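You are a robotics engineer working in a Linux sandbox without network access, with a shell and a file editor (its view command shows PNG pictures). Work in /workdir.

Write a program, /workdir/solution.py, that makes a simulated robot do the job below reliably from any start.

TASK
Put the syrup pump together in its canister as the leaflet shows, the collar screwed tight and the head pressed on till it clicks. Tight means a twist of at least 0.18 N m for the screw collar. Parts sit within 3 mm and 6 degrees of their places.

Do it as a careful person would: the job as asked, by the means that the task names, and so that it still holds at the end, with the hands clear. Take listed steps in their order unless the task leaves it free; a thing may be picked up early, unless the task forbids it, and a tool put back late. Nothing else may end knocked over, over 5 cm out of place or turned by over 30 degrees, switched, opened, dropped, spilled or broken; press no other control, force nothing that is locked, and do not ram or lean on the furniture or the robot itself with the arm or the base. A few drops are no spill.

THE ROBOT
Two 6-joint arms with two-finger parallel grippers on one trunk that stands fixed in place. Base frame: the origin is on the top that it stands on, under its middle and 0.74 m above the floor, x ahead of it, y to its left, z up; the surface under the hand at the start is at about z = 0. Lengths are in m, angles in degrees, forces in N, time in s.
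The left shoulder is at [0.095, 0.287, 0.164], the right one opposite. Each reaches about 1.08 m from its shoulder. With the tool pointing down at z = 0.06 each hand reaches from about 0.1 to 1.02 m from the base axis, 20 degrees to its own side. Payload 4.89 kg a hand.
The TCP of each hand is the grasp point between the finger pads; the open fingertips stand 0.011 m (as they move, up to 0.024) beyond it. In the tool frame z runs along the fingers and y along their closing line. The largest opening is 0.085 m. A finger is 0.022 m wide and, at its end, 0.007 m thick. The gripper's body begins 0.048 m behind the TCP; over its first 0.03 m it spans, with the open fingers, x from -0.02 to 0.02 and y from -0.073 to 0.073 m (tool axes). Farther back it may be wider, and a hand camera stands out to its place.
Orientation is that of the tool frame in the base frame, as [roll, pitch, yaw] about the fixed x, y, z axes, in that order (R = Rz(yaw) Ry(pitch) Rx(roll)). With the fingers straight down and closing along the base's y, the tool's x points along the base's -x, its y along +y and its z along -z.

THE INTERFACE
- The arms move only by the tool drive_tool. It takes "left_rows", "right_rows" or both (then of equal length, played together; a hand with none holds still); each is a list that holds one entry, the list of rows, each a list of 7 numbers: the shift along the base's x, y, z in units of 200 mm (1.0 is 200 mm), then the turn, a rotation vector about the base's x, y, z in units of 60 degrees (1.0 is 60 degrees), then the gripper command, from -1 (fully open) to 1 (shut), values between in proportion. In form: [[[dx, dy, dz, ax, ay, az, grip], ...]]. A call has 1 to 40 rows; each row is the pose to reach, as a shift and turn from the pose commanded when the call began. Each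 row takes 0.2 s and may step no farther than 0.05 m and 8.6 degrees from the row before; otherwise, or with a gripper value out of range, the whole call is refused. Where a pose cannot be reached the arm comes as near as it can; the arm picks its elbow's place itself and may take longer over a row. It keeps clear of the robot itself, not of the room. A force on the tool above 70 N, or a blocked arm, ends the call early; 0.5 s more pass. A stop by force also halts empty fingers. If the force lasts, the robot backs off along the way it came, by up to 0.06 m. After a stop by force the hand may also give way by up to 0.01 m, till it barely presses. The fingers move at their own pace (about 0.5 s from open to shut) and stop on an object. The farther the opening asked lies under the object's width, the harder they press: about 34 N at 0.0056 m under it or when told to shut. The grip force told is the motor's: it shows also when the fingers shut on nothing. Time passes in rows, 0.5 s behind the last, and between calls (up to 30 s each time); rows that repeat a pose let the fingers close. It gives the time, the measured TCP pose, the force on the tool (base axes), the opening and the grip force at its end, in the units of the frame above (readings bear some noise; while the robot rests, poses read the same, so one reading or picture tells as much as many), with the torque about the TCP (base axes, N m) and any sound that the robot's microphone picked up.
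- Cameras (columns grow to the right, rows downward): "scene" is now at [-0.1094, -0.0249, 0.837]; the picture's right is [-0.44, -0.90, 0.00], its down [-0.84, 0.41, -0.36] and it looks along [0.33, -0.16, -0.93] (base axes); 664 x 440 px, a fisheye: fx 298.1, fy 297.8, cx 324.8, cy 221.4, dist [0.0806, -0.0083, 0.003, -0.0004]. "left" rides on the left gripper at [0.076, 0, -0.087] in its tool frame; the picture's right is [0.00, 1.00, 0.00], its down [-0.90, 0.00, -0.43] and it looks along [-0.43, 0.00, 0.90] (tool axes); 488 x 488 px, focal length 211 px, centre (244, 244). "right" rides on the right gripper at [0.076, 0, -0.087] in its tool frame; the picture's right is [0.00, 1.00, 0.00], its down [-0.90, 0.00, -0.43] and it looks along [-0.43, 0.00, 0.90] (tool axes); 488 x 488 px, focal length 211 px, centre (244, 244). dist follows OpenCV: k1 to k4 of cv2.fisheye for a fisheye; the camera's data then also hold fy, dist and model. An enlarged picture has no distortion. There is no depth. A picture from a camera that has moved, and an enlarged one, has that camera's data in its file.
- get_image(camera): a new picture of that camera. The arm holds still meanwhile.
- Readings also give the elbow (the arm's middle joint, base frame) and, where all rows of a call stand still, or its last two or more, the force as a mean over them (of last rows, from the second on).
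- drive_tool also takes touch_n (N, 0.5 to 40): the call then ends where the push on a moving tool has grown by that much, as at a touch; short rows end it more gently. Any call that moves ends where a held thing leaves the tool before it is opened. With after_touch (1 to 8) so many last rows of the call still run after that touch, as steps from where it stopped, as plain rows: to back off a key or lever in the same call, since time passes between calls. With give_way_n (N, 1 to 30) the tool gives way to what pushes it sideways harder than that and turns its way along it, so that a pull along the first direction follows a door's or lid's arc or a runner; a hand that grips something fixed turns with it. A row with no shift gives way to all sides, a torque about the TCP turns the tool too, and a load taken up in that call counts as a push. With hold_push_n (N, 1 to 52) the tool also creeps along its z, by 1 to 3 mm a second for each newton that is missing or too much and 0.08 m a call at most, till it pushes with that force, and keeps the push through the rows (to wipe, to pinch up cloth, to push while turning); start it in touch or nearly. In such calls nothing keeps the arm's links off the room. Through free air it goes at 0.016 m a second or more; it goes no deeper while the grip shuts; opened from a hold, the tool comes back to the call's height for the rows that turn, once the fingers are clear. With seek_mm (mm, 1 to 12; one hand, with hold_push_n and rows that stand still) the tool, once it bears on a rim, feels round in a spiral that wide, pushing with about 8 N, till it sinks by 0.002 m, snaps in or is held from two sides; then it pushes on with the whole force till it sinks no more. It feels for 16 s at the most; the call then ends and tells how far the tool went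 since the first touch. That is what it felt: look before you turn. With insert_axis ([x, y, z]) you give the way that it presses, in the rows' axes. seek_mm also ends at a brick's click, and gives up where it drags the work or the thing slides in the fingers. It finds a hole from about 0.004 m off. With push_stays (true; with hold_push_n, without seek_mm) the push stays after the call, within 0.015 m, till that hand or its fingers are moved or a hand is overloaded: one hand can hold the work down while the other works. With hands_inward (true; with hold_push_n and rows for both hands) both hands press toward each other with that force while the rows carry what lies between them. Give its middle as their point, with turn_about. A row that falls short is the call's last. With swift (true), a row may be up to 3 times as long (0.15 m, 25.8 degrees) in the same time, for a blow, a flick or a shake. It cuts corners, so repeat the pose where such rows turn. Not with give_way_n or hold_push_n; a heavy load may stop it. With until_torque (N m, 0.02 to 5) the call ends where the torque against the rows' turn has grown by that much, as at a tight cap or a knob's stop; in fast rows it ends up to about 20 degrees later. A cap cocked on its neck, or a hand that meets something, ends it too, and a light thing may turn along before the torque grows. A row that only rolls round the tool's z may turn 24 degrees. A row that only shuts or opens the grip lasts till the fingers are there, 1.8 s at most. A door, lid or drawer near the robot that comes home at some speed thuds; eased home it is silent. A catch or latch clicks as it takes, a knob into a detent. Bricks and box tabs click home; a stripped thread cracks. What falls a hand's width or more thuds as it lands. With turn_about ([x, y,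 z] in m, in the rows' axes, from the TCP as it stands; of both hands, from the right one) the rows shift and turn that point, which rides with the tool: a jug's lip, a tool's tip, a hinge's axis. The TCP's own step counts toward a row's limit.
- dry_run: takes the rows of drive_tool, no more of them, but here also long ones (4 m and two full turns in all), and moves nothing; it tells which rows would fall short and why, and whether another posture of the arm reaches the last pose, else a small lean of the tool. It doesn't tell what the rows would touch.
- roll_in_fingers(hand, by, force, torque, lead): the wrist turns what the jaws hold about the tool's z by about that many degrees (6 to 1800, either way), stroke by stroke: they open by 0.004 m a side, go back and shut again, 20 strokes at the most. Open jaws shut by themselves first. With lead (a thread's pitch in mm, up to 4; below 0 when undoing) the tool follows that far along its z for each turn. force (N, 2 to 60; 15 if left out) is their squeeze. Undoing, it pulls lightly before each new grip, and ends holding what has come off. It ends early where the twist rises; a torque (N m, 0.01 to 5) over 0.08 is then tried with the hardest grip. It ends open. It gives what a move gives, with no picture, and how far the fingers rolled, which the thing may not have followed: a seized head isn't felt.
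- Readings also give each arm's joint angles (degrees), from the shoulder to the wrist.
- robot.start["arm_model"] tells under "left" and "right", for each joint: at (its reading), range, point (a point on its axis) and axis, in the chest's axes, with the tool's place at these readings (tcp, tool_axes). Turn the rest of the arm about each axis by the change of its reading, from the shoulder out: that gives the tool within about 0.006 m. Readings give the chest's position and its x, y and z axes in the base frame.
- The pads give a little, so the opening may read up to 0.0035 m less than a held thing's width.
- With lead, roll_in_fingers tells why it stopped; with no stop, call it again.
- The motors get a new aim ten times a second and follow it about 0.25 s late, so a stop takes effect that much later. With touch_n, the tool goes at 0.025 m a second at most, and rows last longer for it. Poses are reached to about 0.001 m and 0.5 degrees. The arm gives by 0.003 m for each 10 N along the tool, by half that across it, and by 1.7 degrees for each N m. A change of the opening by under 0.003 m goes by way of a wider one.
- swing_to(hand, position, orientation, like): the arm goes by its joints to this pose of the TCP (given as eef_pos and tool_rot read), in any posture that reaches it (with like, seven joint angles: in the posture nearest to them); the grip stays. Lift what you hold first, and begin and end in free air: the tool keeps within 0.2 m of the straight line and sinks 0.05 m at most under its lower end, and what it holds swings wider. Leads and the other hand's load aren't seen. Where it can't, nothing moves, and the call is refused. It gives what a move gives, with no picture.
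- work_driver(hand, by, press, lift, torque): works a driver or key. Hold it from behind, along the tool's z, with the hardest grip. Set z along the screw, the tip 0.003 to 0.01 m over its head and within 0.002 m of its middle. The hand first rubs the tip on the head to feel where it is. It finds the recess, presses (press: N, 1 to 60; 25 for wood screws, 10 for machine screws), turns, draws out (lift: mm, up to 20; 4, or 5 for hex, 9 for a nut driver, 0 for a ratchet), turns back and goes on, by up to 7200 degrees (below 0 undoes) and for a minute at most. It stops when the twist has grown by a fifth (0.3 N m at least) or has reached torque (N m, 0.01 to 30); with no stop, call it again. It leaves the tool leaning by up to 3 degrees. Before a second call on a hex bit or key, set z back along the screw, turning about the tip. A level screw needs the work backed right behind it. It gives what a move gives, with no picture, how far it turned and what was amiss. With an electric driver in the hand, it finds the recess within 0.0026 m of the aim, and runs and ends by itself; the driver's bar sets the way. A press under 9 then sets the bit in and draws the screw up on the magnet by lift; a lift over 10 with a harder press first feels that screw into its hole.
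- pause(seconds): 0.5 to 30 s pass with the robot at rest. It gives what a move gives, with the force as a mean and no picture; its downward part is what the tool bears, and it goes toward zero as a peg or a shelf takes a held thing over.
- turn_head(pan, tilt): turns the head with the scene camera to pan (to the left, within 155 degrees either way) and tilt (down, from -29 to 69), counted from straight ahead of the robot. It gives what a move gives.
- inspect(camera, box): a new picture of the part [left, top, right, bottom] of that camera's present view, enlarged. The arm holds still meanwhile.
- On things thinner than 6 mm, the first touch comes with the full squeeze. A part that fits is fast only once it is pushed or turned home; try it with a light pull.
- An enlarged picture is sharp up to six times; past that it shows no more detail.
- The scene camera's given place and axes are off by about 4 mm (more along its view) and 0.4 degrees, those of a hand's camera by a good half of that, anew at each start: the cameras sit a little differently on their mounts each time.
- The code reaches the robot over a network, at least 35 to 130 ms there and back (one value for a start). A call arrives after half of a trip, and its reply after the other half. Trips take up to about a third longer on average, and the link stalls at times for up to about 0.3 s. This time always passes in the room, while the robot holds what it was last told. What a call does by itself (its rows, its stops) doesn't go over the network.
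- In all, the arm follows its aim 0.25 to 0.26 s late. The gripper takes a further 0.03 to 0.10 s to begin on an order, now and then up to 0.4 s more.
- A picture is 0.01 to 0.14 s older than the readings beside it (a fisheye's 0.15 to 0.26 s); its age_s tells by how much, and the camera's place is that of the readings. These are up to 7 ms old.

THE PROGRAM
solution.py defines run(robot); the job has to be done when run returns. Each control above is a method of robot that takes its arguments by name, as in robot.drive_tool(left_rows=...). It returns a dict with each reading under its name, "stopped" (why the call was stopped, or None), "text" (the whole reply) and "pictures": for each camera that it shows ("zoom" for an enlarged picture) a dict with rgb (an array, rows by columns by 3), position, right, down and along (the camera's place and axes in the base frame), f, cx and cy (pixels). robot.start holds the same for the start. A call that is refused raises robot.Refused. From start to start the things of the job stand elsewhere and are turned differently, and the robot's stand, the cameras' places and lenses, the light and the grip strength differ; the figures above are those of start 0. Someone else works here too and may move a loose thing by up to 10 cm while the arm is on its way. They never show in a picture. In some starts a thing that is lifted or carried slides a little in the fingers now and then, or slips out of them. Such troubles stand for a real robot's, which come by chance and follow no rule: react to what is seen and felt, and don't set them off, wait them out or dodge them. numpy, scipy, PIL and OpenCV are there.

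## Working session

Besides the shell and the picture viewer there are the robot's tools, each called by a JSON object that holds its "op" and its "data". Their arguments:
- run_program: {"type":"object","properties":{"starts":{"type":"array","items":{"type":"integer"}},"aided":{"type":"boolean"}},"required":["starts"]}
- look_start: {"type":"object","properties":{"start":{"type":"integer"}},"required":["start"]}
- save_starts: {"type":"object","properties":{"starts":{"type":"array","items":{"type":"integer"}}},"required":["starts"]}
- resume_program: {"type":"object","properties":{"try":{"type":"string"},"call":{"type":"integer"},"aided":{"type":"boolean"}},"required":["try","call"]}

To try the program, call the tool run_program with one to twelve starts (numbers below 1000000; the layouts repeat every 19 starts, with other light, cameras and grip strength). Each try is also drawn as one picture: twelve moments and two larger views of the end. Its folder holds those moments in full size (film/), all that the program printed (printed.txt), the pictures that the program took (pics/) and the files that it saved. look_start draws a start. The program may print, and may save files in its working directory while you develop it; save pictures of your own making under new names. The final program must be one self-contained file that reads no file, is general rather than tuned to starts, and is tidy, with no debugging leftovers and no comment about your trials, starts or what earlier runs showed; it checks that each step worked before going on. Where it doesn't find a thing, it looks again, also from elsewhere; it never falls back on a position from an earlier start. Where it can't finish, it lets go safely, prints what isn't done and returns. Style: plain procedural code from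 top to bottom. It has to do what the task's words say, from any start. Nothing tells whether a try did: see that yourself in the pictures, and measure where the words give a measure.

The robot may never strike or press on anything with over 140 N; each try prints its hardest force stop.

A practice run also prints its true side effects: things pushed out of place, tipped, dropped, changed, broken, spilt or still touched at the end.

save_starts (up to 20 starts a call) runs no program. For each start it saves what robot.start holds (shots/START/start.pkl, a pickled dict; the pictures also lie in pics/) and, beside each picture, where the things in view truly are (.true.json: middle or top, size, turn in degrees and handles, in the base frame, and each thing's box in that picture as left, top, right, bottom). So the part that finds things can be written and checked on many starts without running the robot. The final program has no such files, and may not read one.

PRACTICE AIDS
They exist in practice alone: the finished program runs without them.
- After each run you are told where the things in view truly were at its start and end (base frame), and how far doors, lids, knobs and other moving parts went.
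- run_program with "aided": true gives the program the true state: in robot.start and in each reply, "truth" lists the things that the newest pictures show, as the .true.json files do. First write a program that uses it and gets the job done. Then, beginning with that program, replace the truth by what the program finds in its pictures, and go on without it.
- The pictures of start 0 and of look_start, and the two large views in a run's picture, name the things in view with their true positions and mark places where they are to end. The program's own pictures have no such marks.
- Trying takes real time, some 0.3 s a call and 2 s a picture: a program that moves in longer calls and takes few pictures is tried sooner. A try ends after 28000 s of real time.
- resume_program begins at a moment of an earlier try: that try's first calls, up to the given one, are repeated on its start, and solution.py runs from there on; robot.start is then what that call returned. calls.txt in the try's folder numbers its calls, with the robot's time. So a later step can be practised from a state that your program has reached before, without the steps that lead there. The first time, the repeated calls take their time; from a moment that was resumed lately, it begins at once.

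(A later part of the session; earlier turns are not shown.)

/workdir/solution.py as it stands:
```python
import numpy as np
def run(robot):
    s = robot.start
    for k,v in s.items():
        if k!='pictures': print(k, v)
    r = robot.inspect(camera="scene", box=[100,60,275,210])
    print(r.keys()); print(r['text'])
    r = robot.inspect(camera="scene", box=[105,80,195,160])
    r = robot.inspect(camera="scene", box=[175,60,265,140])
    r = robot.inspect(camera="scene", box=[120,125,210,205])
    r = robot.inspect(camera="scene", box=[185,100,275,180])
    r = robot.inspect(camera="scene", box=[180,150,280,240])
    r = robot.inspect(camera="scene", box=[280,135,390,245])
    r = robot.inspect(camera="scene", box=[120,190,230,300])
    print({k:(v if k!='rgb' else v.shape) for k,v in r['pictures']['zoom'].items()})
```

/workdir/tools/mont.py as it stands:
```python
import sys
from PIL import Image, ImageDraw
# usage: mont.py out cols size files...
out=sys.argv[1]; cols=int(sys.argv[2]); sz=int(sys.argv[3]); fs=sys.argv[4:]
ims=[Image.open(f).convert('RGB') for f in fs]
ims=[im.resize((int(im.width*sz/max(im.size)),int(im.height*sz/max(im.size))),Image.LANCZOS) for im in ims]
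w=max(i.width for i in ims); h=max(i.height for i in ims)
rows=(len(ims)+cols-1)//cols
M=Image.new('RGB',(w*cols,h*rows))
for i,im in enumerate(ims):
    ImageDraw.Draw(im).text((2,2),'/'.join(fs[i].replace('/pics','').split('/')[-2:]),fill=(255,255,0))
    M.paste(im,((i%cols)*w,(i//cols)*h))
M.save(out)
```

View /workdir/pics/m.png

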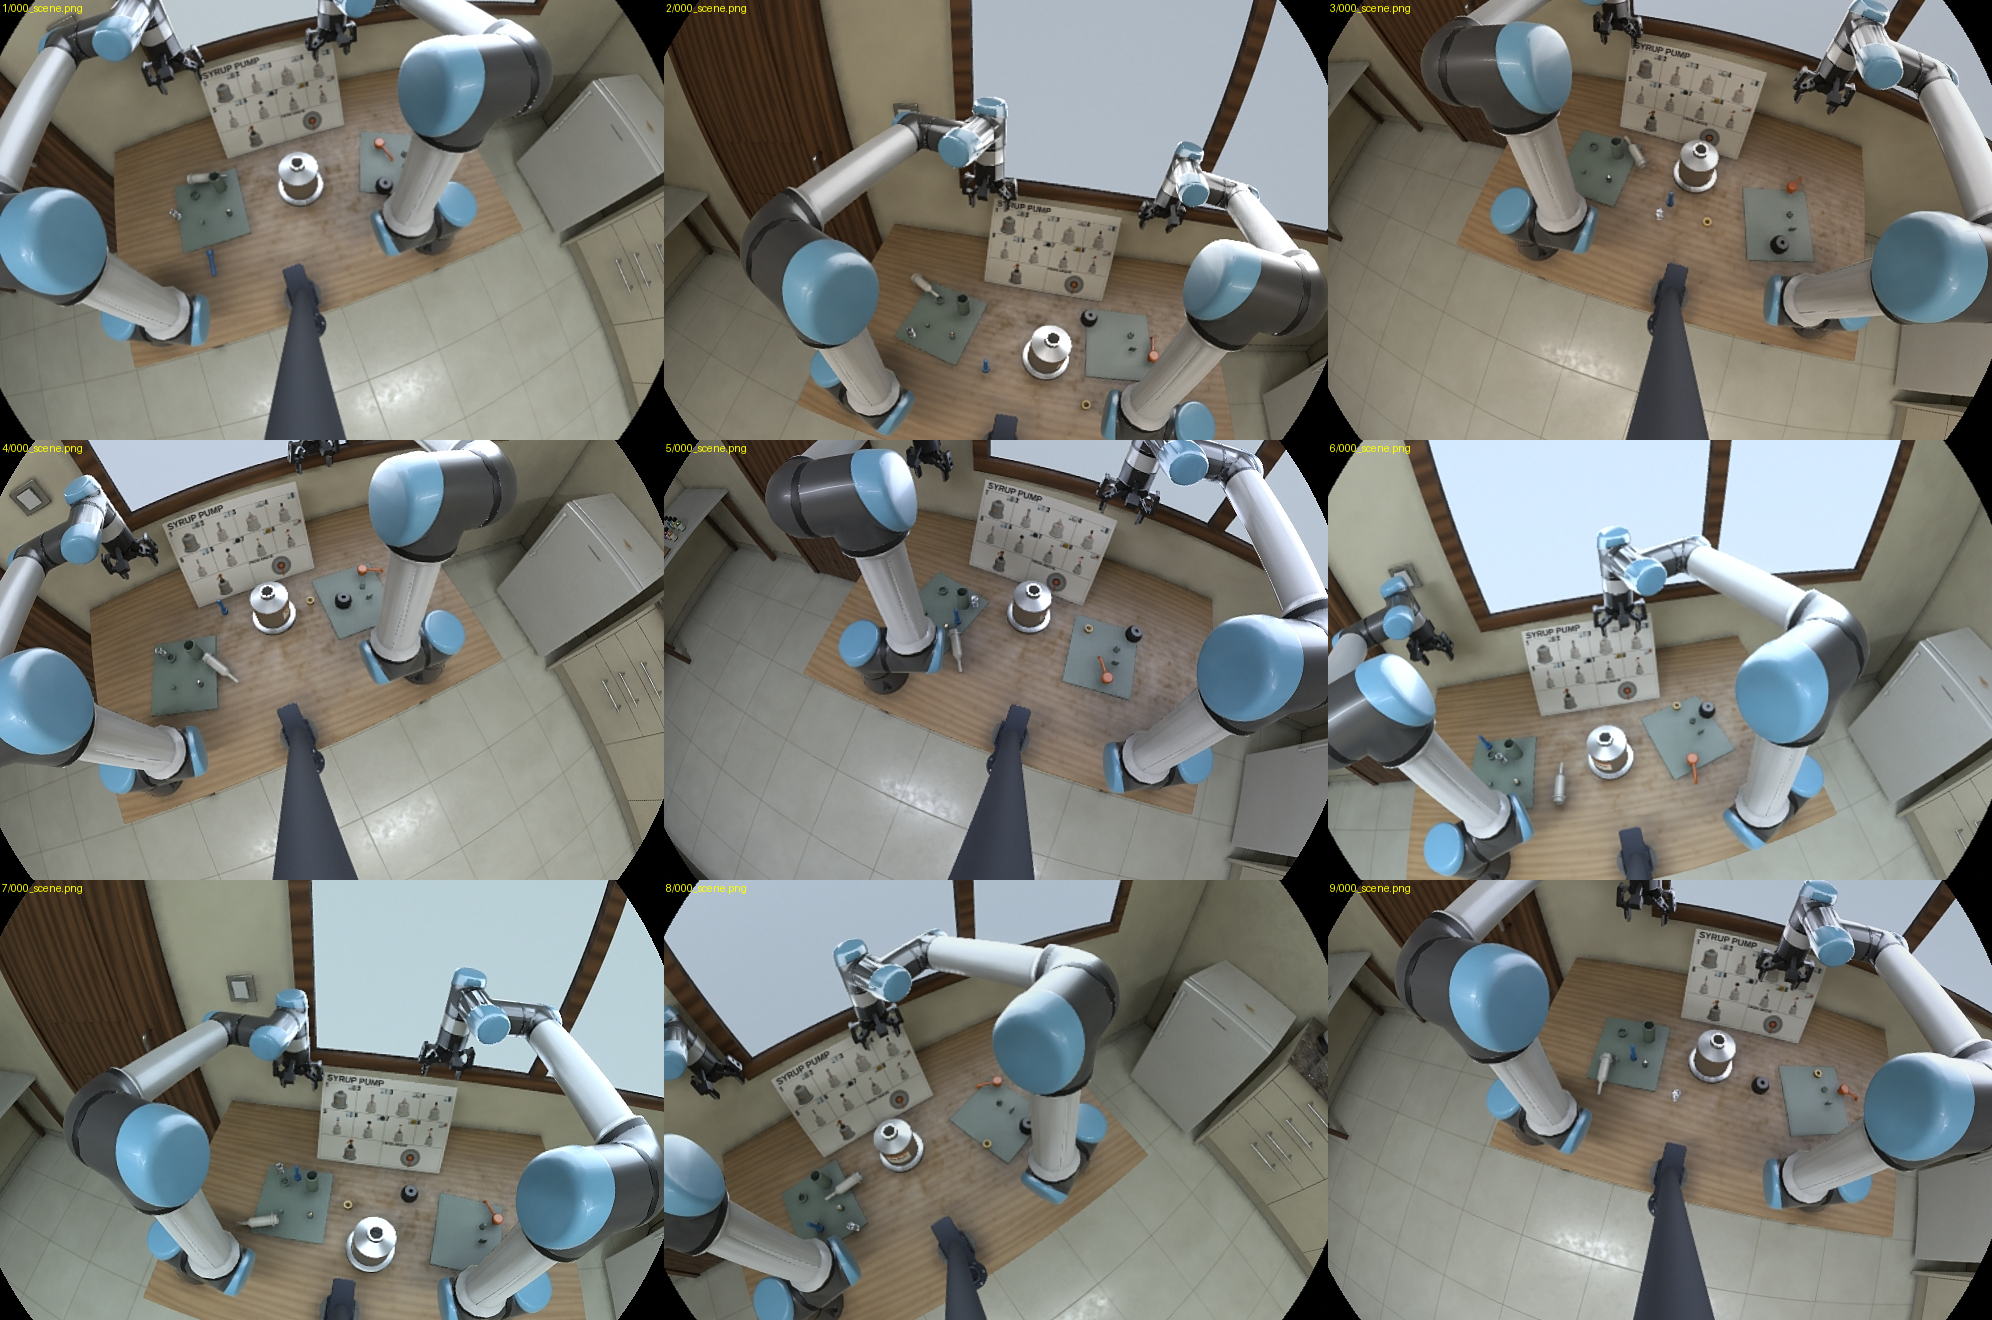

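View /workdir/pics/m2.png

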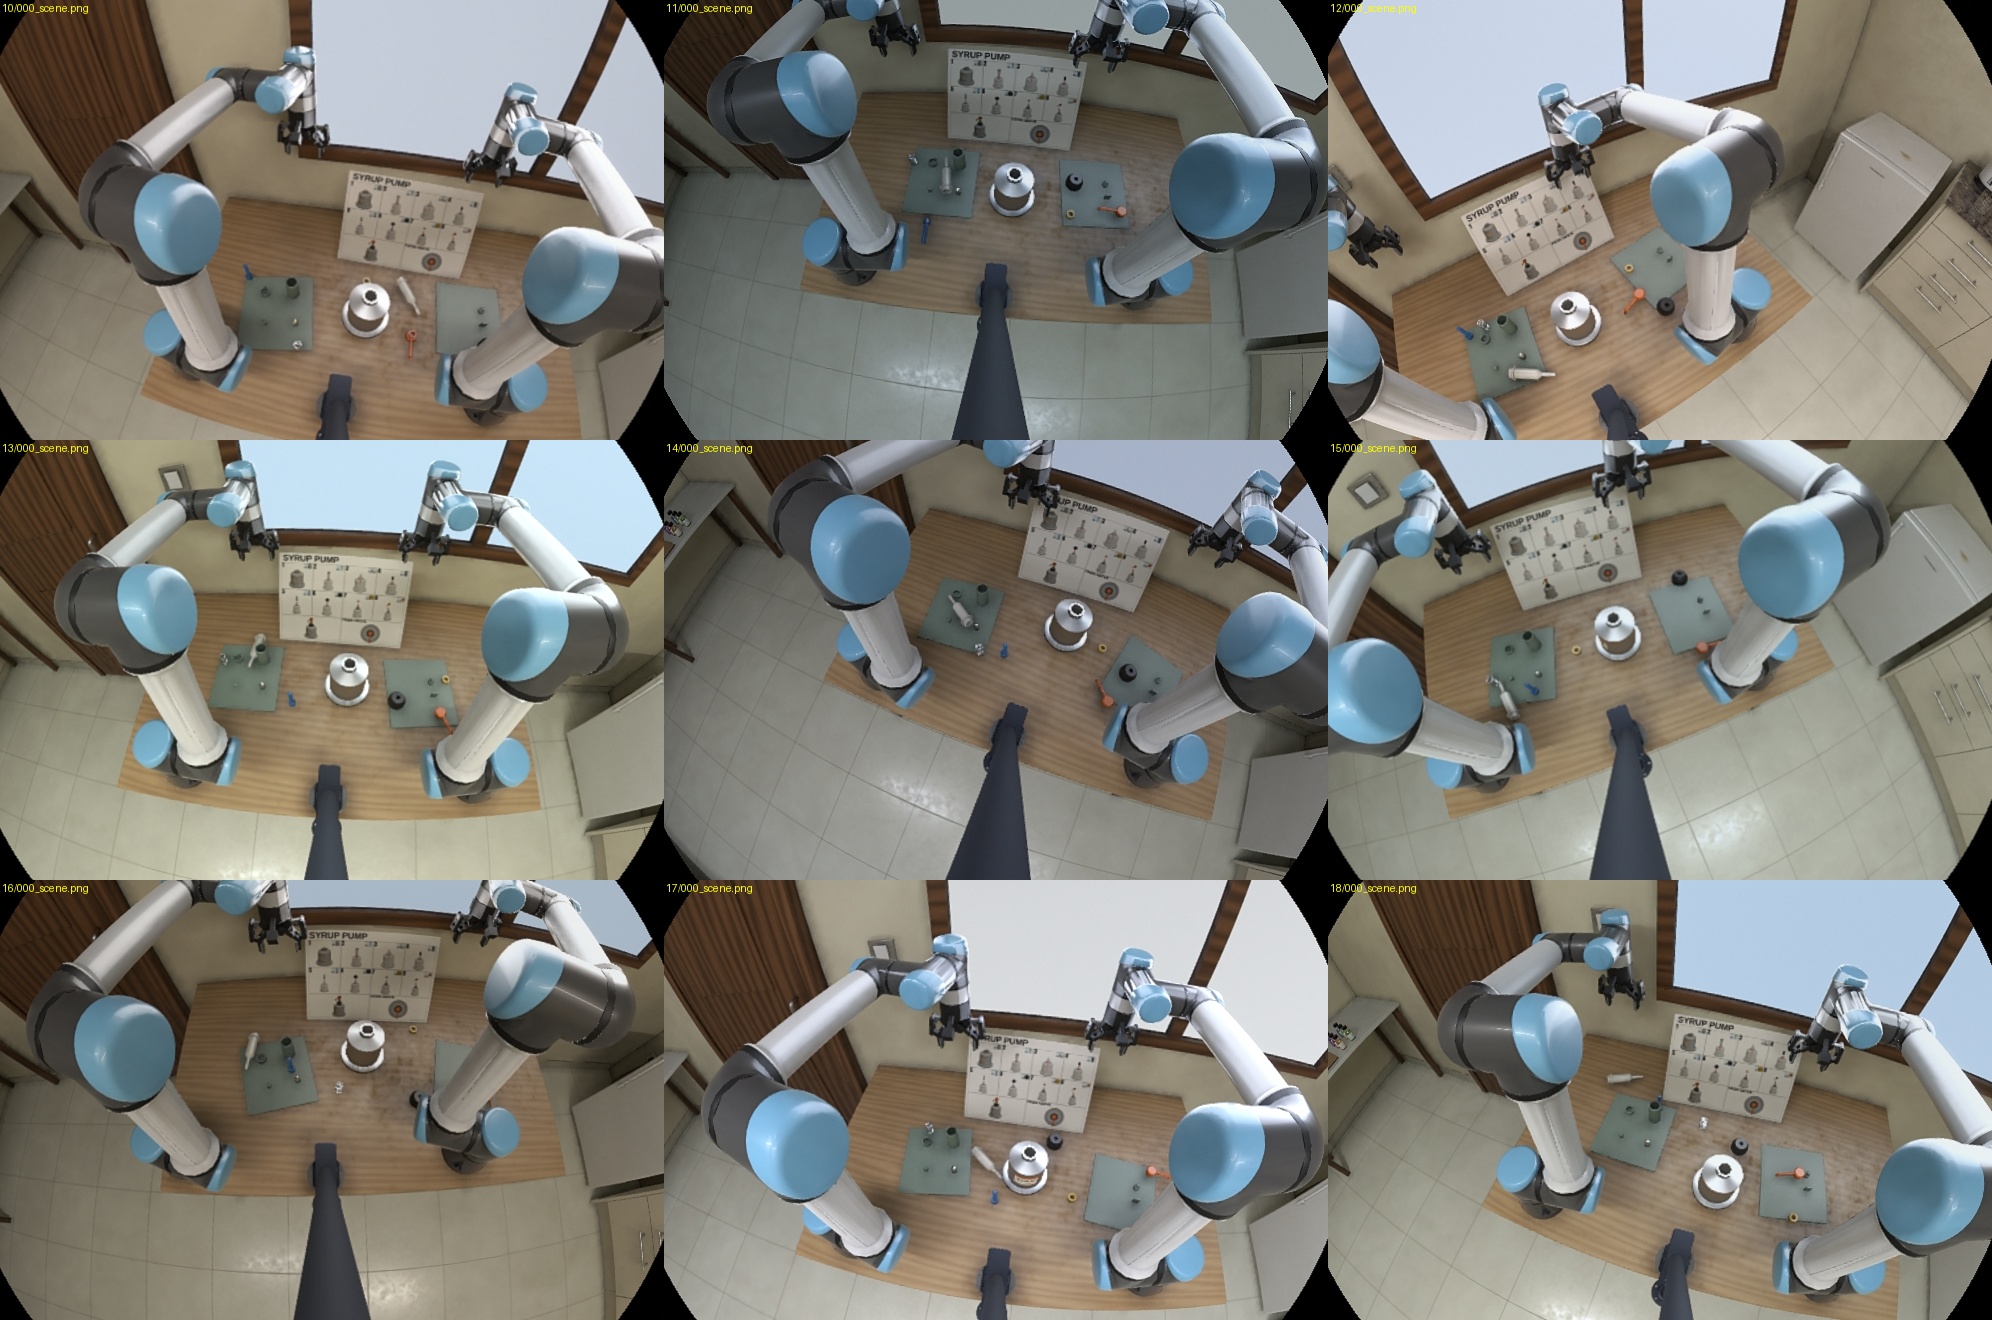

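```bash
cd /workdir
mkdir -p src; cat > src/a_kin.py <<'EOF'
import numpy as np
import cv2
from scipy.spatial.transform import Rotation

UP = np.array([0.0, 0.0, 1.0])
SIDE = {"left": 1.0, "right": -1.0}
OTHER = {"left": "right", "right": "left"}
SHOULDER = np.array([0.06, 0.42, 0.164])
UPPER_ARM, FOREARM, WRIST_ASIDE, WRIST_AHEAD, TOOL_LENGTH = 0.425, 0.392, 0.134, 0.1, 0.2421


def unit(v):
    v = np.asarray(v, float)
    return v / np.maximum(np.linalg.norm(v, axis=-1, keepdims=True), 1e-12)


def turn(axis, degrees):
    return Rotation.from_rotvec(unit(axis) * np.radians(degrees)).as_matrix()


def pose(rotation=np.eye(3), position=(0, 0, 0)):
    out = np.eye(4)
    out[:3, :3], out[:3, 3] = rotation, position
    return out


def forward(hand, q):
    swing = turn(UP, -q[0])
    u, v = swing[:, 0], swing[:, 1]
    a, b = np.radians(q[1]), np.radians(q[1] + q[2])
    elbow = SHOULDER + UPPER_ARM * (np.sin(a) * u + np.cos(a) * UP)
    wrist = elbow + FOREARM * (np.sin(b) * u + np.cos(b) * UP)
    pitch = swing @ turn([0, 1, 0], q[1] + q[2] - q[3])
    centre = wrist - WRIST_ASIDE * v + WRIST_AHEAD * pitch[:, 0]
    rot = pitch @ turn([1, 0, 0], q[4] - 90) @ turn(UP, q[5]) @ np.diag([-1.0, 1, -1])
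    m = np.diag([1, SIDE[hand], 1, 1])
    return m @ pose(rot, centre + TOOL_LENGTH * rot[:, 2]) @ m
EOF
python - <<'EOF'
import pickle,sys
exec(open('src/a_kin.py').read())
np.set_printoptions(precision=4,suppress=True,linewidth=200)
for s in range(0,19,2):
    d=pickle.load(open(f'shots/{s}/start.pkl','rb'))
    for h in SIDE:
        m=d['arm_model'][h]
        q=np.delete(m['at'],2)
        T=forward(h,q)
        R=Rotation.from_euler('xyz',d[h+'_tool_rot'],degrees=True).as_matrix()
        c=d['pictures'][h]
        print(s,h,(T[:3,3]-d[h+'_eef_pos'])*1000,np.degrees(Rotation.from_matrix(T[:3,:3]@R.T).as_rotvec()), R.T@(c['position']-d[h+'_eef_pos']), R.T@c['along'],R.T@c['right'],c['f'],c['cx'],c['cy'],c['rgb'].shape, [k for k in c if k in('dist','model')])
    c=d['pictures']['scene']; print({k:v for k,v in c.items() if k in('f','fy','cx','cy','dist','model')},c['rgb'].shape)
EOF
```

```text
0 left [ 0.0445  0.1124 -0.049 ] [ 0.   -0.   -0.01] [ 0.0762  0.0002 -0.0862] [-0.4301 -0.0002  0.9028] [-0.0007  1.     -0.0002] 211.1 244.0 244.0 (488, 488, 3) []
0 right [-0.0642 -0.1003 -0.1806] [ 0.0022 -0.0098 -0.    ] [ 0.0752 -0.0005 -0.0859] [-0.4302  0.      0.9027] [-0.0006  1.     -0.0002] 211.1 244.0 244.0 (488, 488, 3) []
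{'f': 298.1, 'cx': 324.8, 'cy': 221.4, 'fy': 297.8, 'dist': array([ 0.0806, -0.0083,  0.003 , -0.0004]), 'model': 'fisheye'} (440, 664, 3)
2 left [-0.0788  0.0743 -0.1166] [-0.0124 -0.0068  0.01  ] [ 0.0761  0.0006 -0.0863] [-0.4309  0.0008  0.9024] [ 0.0008  1.     -0.0005] 211.1 244.0 244.0 (488, 488, 3) []
2 right [-0.1632 -0.2255 -0.109 ] [-0.0017 -0.0098  0.    ] [ 0.0759 -0.0006 -0.0859] [-0.431   0.0012  0.9024] [ 0.0007  1.     -0.0009] 211.1 244.0 244.0 (488, 488, 3) []
{'f': 298.1, 'cx': 324.8, 'cy': 221.4, 'fy': 297.8, 'dist': array([ 0.0806, -0.0083,  0.003 , -0.0004]), 'model': 'fisheye'} (440, 664, 3)
4 left [ 0.0748 -0.1482  0.0035] [-0.0218 -0.018  -0.07  ] [ 0.076   0.0006 -0.0864] [-0.4288  0.0011  0.9034] [-0.0007  1.     -0.0016] 211.1 244.0 244.0 (488, 488, 3) []
4 right [ 0.1102 -0.1225 -0.0168] [-0.0112 -0.0193  0.03  ] [ 0.0756 -0.0005 -0.0862] [-0.429   0.0018  0.9033] [ 0.0004  1.     -0.0019] 211.1 244.0 244.0 (488, 488, 3) []
{'f': 298.1, 'cx': 324.8, 'cy': 221.4, 'fy': 297.8, 'dist': array([ 0.0806, -0.0083,  0.003 , -0.0004]), 'model': 'fisheye'} (440, 664, 3)
6 left [ 0.2143 -0.1939  0.0971] [ 0.0039 -0.0092  0.03  ] [ 0.0754 -0.0006 -0.0866] [-0.4297  0.0013  0.903 ] [ 0.0017  1.     -0.0005] 211.1 244.0 244.0 (488, 488, 3) []
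6 right [-0.1467 -0.2792 -0.005 ] [-0.0223 -0.0341  0.    ] [ 0.076   0.0005 -0.0863] [-0.4301  0.0007  0.9028] [ 0.001   1.     -0.0004] 211.1 244.0 244.0 (488, 488, 3) []
{'f': 298.1, 'cx': 324.8, 'cy': 221.4, 'fy': 297.8, 'dist': array([ 0.0806, -0.0083,  0.003 , -0.0004]), 'model': 'fisheye'} (440, 664, 3)
8 left [-0.0691  0.0548 -0.0808] [ 0.0015 -0.0099 -0.    ] [ 0.0754 -0.0003 -0.0861] [-0.4298 -0.001   0.9029] [-0.0011  1.      0.0006] 211.1 244.0 244.0 (488, 488, 3) []
8 right [-0.0621  0.1614 -0.1831] [ 0.0035 -0.0094 -0.    ] [ 0.0758  0.0005 -0.0859] [-0.4298 -0.0007  0.903 ] [-0.001   1.      0.0004] 211.1 244.0 244.0 (488, 488, 3) []
{'f': 298.1, 'cx': 324.8, 'cy': 221.4, 'fy': 297.8, 'dist': array([ 0.0806, -0.0083,  0.003 , -0.0004]), 'model': 'fisheye'} (440, 664, 3)
10 left [ 0.1215 -0.1985  0.0922] [-0.0034 -0.0197  0.02  ] [ 0.0757  0.0005 -0.0862] [-0.4301  0.0014  0.9027] [-0.0001  1.     -0.0016] 211.1 244.0 244.0 (488, 488, 3) []
10 right [-0.3439 -0.0991 -0.0394] [-0.001 -0.01   0.02 ] [ 0.0762 -0.0002 -0.0859] [-0.4304  0.0011  0.9026] [-0.0002  1.     -0.0014] 211.1 244.0 244.0 (488, 488, 3) []
{'f': 298.1, 'cx': 324.8, 'cy': 221.4, 'fy': 297.8, 'dist': array([ 0.0806, -0.0083,  0.003 , -0.0004]), 'model': 'fisheye'} (440, 664, 3)
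12 left [ 0.0851 -0.0151  0.1163] [-0.0152 -0.0238  0.01  ] [ 0.0753  0.0005 -0.0863] [-0.431  -0.0028  0.9024] [-0.0002  1.      0.003 ] 211.1 244.0 244.0 (488, 488, 3) []
12 right [ 0.194   0.0678 -0.0416] [-0. -0. -0.] [ 0.0762 -0.0002 -0.0859] [-0.4308 -0.0026  0.9025] [-0.0003  1.      0.0028] 211.1 244.0 244.0 (488, 488, 3) []
{'f': 298.1, 'cx': 324.8, 'cy': 221.4, 'fy': 297.8, 'dist': array([ 0.0806, -0.0083,  0.003 , -0.0004]), 'model': 'fisheye'} (440, 664, 3)
14 left [ 0.2546 -0.3137 -0.22  ] [-0.0247 -0.0138 -0.06  ] [ 0.0758 -0.0004 -0.086 ] [-0.4317 -0.0018  0.902 ] [-0.0024  1.      0.0007] 211.1 244.0 244.0 (488, 488, 3) []
14 right [-0.0768 -0.3543 -0.1063] [-0.0396 -0.048  -0.05  ] [ 0.0753 -0.     -0.086 ] [-0.4324 -0.0019  0.9017] [-0.0017  1.      0.0013] 211.1 244.0 244.0 (488, 488, 3) []
{'f': 298.1, 'cx': 324.8, 'cy': 221.4, 'fy': 297.8, 'dist': array([ 0.0806, -0.0083,  0.003 , -0.0004]), 'model': 'fisheye'} (440, 664, 3)
16 left [ 0.2404 -0.2483 -0.1246] [-0.0192 -0.0251 -0.06  ] [ 0.0753 -0.0004 -0.0861] [-0.432  -0.0002  0.9019] [-0.0007  1.     -0.0001] 211.1 244.0 244.0 (488, 488, 3) []
16 right [-0.0768 -0.2926  0.0434] [ 0.0297 -0.0403 -0.03  ] [ 0.076   0.0005 -0.0864] [-0.432   0.0005  0.9019] [-0.0004  1.     -0.0008] 211.1 244.0 244.0 (488, 488, 3) []
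{'f': 298.1, 'cx': 324.8, 'cy': 221.4, 'fy': 297.8, 'dist': array([ 0.0806, -0.0083,  0.003 , -0.0004]), 'model': 'fisheye'} (440, 664, 3)
18 left [-0.0104  0.0919 -0.1328] [-0.0198 -0.0027  0.01  ] [ 0.0755  0.0004 -0.0861] [-0.4305  0.0017  0.9025] [ 0.002   1.     -0.0008] 211.1 244.0 244.0 (488, 488, 3) []
18 right [ 0.1148 -0.0051  0.1046] [ 0.0013 -0.0099 -0.    ] [ 0.0763 -0.     -0.0862] [-0.4305  0.0018  0.9026] [ 0.0018  1.     -0.0011] 211.1 244.0 244.0 (488, 488, 3) []
{'f': 298.1, 'cx': 324.8, 'cy': 221.4, 'fy': 297.8, 'dist': array([ 0.0806, -0.0083,  0.003 , -0.0004]), 'model': 'fisheye'} (440, 664, 3)
```

```bash
cd /workdir; cat > src/a_kin.py <<'EOF'
import numpy as np
import cv2
from scipy.spatial.transform import Rotation

UP = np.array([0.0, 0.0, 1.0])
SIDE = {"left": 1.0, "right": -1.0}
OTHER = {"left": "right", "right": "left"}
SHOULDER = np.array([0.06, 0.42, 0.164])
UPPER_ARM, FOREARM, WRIST_ASIDE, WRIST_AHEAD, TOOL_LENGTH = 0.425, 0.392, 0.134, 0.1, 0.2421
POINT_DOWN = np.diag([-1.0, 1.0, -1.0])


def unit(v):
    v = np.asarray(v, float)
    return v / np.maximum(np.linalg.norm(v, axis=-1, keepdims=True), 1e-12)


def turn(axis, degrees):
    return Rotation.from_rotvec(unit(axis) * np.radians(degrees)[..., None]).as_matrix()


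def pose(rotation=np.eye(3), position=(0, 0, 0)):
    out = np.zeros(np.broadcast_shapes(np.shape(rotation)[:-2], np.shape(position)[:-1]) + (4, 4))
    out[..., :3, :3], out[..., :3, 3], out[..., 3, 3] = rotation, position, 1
    return out
EOF
cat > src/dev_simple.py <<'EOF'

import pickle
S={}
def note(r):
    S.update({k:v for k,v in r.items() if k not in('pictures','text')}); return r
def tcp(h):
    return pose(Rotation.from_euler('xyz',S[h+'_tool_rot'],degrees=True).as_matrix(),S[h+'_eef_pos'])
G={'left':-1,'right':-1}
def line(robot,h,T,step=0.04,deg=7,**kw):
    A=tcp(h); d=T[:3,3]-A[:3,3]; w=Rotation.from_matrix(T[:3,:3]@A[:3,:3].T).as_rotvec(degrees=True)
    n=int(max(1,np.ceil(np.linalg.norm(d)/step),np.ceil(np.linalg.norm(w)/deg)))
    rows=[[*(d*k/n/0.2),*(w*k/n/60),G[h]] for k in range(1,n+1)]
    return note(robot.drive_tool(**{h+'_rows':[[[float(x) for x in r] for r in rows]]},**kw))
def grip(robot,h,w):
    G[h]=float(np.clip(1-2*w/0.085,-1,1))
    return note(robot.drive_tool(**{h+'_rows':[[[0,0,0,0,0,0,G[h]]]]}))
CAM=np.array([0.076,0,-0.0862]); CR=np.array([[0,1,0],[-0.9028,0,-0.4301],[-0.4301,0,0.9028]])
LOG=[]
def snap(robot,h,P,size,tag=''):
    T=tcp(h); c=CR@(T[:3,:3].T@(np.array(P)-T[:3,3])-CAM)
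    u=244+211.1*c[:2]/c[2]; r=max(40.7,211.1*size/2/c[2])
    u=np.clip(u,r,488-r)
    rr=robot.inspect(camera=h,box=[int(u[0]-r),int(u[1]-r),int(u[0]-r)+int(2*r),int(u[1]-r)+int(2*r)])
    p=rr['pictures']['zoom']; LOG.append(dict(tag=tag,hand=h,pic=p,S=dict(S),truth=rr.get('truth')))
    return p
def aim(P,tilt,az,dist,yaw=0):
    # camera at dist from P, tool z pointing at P; the camera lies toward azimuth az
    R=turn(UP,az+180)@turn([0,1,0],-tilt)@turn(UP,yaw)@POINT_DOWN
    return pose(R,np.array(P)-R[:,2]*dist-R@CAM)
EOF
cat src/a_kin.py src/dev_simple.py > solution.py; cat >> solution.py <<'EOF'
def run(robot):
    note(robot.start)
    h='left'
    items=[('barrel',[0.374,0.18,0.015],0.16,[(0,180,0.30),(25,130,0.30)]),('plunger',[0.462,0.159,0.009],0.1,[(10,180,0.30),(30,170,0.27)]),
      ('ball',[0.318,0.26,0.025],0.05,[(0,180,0.22),(45,80,0.2)]),('board',[0.358,0.32,0.02],0.34,[(0,180,0.36),(35,80,0.33)]),
      ('can',[0.372,0.05,0.075],0.2,[(55,110,0.3)]),('neck',[0.372,0.05,0.135],0.06,[(60,110,0.17),(0,180,0.17),(0,90,0.17),(0,270,0.17),(0,180,0.25)])]
    for name,P,size,views in items:
        for t,a,d in views:
            r=line(robot,h,aim(P,t,a,d)); print(name,r['stopped'],list(r['pictures']),S[h+'_joint angles'])
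            snap(robot,h,P,size,name)
    print(r['text'])
    line(robot,h,pose(POINT_DOWN,[0.4,0.4,0.3]))
    h='right'
    line(robot,h,pose(POINT_DOWN,[0.42,-0.2,0.32]))
    items=[('ring',[0.431,-0.07,0.007],0.05,[(0,180,0.28),(45,250,0.18)]),('board2',[0.308,-0.259,0.01],0.34,[(0,270,0.36),(30,300,0.33)]),('collar',[0.247,-0.198,0.025],0.07,[(45,320,0.2),(0,270,0.2)]),
      ('head',[0.223,-0.104,0.015],0.12,[(0,270,0.27),(35,290,0.22)])]
    for name,P,size,views in items:
        for t,a,d in views:
            r=line(robot,h,aim(P,t,a,d)); print(name,r['stopped'],list(r['pictures']),S[h+'_joint angles'])
            snap(robot,h,P,size,name)
    pickle.dump(LOG,open('log.pkl','wb'))
EOF
```

```text
(no output)
```

{"op": "run_program", "data": {"starts": [0], "aided": true}}

```text
start 0: the program ran to its end; ended at 61 s after 46 calls; force stops 0; side effects: none; picture: runs/004_start0/film.png
truly, at the start (base frame, m): syrup canister middle [0.372, 0.05, 0.072], turned -165.0 degrees; pump barrel middle [0.374, 0.18, 0.015], turned 80.0 degrees; steel spring middle [0.131, 0.205, 0.021], turned 9.0 degrees; pump plunger middle [0.462, 0.159, 0.009], turned -178.0 degrees; portion ring middle [0.431, -0.07, 0.007], turned 164.0 degrees; screw collar middle [0.247, -0.198, 0.025], turned 158.0 degrees; pump head middle [0.223, -0.104, 0.015], turned -99.0 degrees; leaflet middle [0.592, 0.103, 0.133], turned -91.0 degrees; parts board middle [0.308, -0.259, 0.017], turned -102.0 degrees; parts board middle [0.358, 0.32, 0.042], turned -90.0 degrees
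truly, at the end (base frame, m): syrup canister middle [0.372, 0.05, 0.072], turned -165.0 degrees; pump barrel middle [0.374, 0.18, 0.015], turned 80.0 degrees; valve ball middle [0.318, 0.26, 0.027], turned -90.0 degrees; steel spring middle [0.131, 0.205, 0.021], turned 9.0 degrees; pump plunger middle [0.462, 0.159, 0.009], turned -178.0 degrees; portion ring middle [0.431, -0.07, 0.007], turned 164.0 degrees; screw collar middle [0.247, -0.198, 0.025], turned 158.0 degrees; pump head middle [0.223, -0.104, 0.015], turned -99.0 degrees; parts board middle [0.308, -0.259, 0.017], turned -102.0 degrees; parts board middle [0.358, 0.32, 0.042], turned -90.0 degrees; leaflet middle [0.592, 0.103, 0.133], turned -91.0 degrees
barrel None [] [14.4, -5.0, 0.0, 112.2, 107.3, 90.2, 14.5]
barrel None [] [3.4, -33.6, 0.0, 136.9, 121.1, 72.1, -43.7]
plunger None [] [16.6, -1.2, 0.0, 111.1, 119.4, 92.4, 16.1]
plunger None [] [19.7, -13.3, 0.0, 135.6, 152.1, 94.9, 8.6]
ball None [] [4.5, -14.3, 0.0, 131.2, 116.8, 89.7, 4.6]
ball None [] [-34.5, -24.7, 0.0, 139.2, 79.7, 59.2, -144.1]
board None [] [-5.6, -17.7, 0.0, 112.7, 95.1, 89.8, -5.6]
board None [] [-41.1, -20.8, 0.0, 118.1, 69.1, 68.9, -146.7]
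can None [] [-22.3, -50.9, 0.0, 144.8, 90.6, 35.3, -94.0]
neck None [] [1.2, -20.9, 0.0, 150.9, 161.7, 36.2, -52.4]
neck None [] [29.5, 6.4, 0.0, 102.0, 108.5, 90.3, 29.6]
neck None [] [40.8, 7.4, 0.0, 101.3, 108.8, 89.8, -49.2]
neck None [] [24.9, -8.8, 0.0, 117.1, 108.4, 90.0, 114.8]
neck None [] [29.3, 3.9, 0.0, 93.0, 97.0, 90.3, 29.5]
time: 41.3
left_eef_pos: [0.4472, 0.0505, 0.2985]
left_tool_rot: [179.7, 0.2, -179.9]
left_force: [0.5, -0.3, -1.1]
left_ft_torque: [0.04, -0.01, -0.02]
left_width: 0.0854
left_gripper_force: 0.1
left_joint angles: [29.3, 3.9, 0.0, 93.0, 97.0, 90.3, 29.5]
left_elbow: [0.0822, 0.4001, 0.5859]
right_eef_pos: [0.5771, -0.168, 0.2855]
right_tool_rot: [-180.0, 0.0, -180.0]
right_force: [0.1, -0.1, -0.2]
right_ft_torque: [0.0, -0.02, 0.01]
right_width: 0.0852
right_gripper_force: 0.2
right_joint angles: [12.5, 9.7, 0.0, 88.5, 98.2, 90.0, 12.5]
right_elbow: [0.1259, -0.3983, 0.582]
left joints allow a turn about the tool's z of: [200.0, -140.0]
chest position: [0.0, 0.0001, 0.1641]
chest axes: [[1.0, 0.0, 0.0], [0.0, 1.0, 0.0], [0.0, 0.0, 1.0]]
head pan, tilt: [-26.2, 68.8]
ring None [] [24.1, 11.7, 0.0, 98.9, 110.2, 90.1, 24.2]
ring None [] [7.8, 3.9, 0.0, 143.8, 173.1, 51.0, -53.2]
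board2 None [] [20.9, -24.4, 0.0, 118.3, 93.8, 89.9, -69.0]
board2 None [] [-22.3, -24.0, 0.0, 120.1, 71.7, 72.0, -146.2]
collar None [] [-6.7, -12.8, 0.0, 130.9, 78.2, 67.5, -154.8]
collar None [] [36.2, -15.8, 0.0, 135.1, 119.3, 90.3, -54.0]
head None [] [49.1, -8.3, 0.0, 120.0, 111.5, 90.0, -41.1]
head None [] [8.6, -31.3, 0.0, 143.7, 104.7, 55.3, -103.5]
```

```bash
cd /workdir; ls runs/004_start0; python tools/mont.py pics/m.png 5 400 $(ls runs/004_start0/pics/*zoom.png | sed '12,13d')
```

```text
calls.txt
film
film.png
log.pkl
pics
printed.txt
solution.py
```

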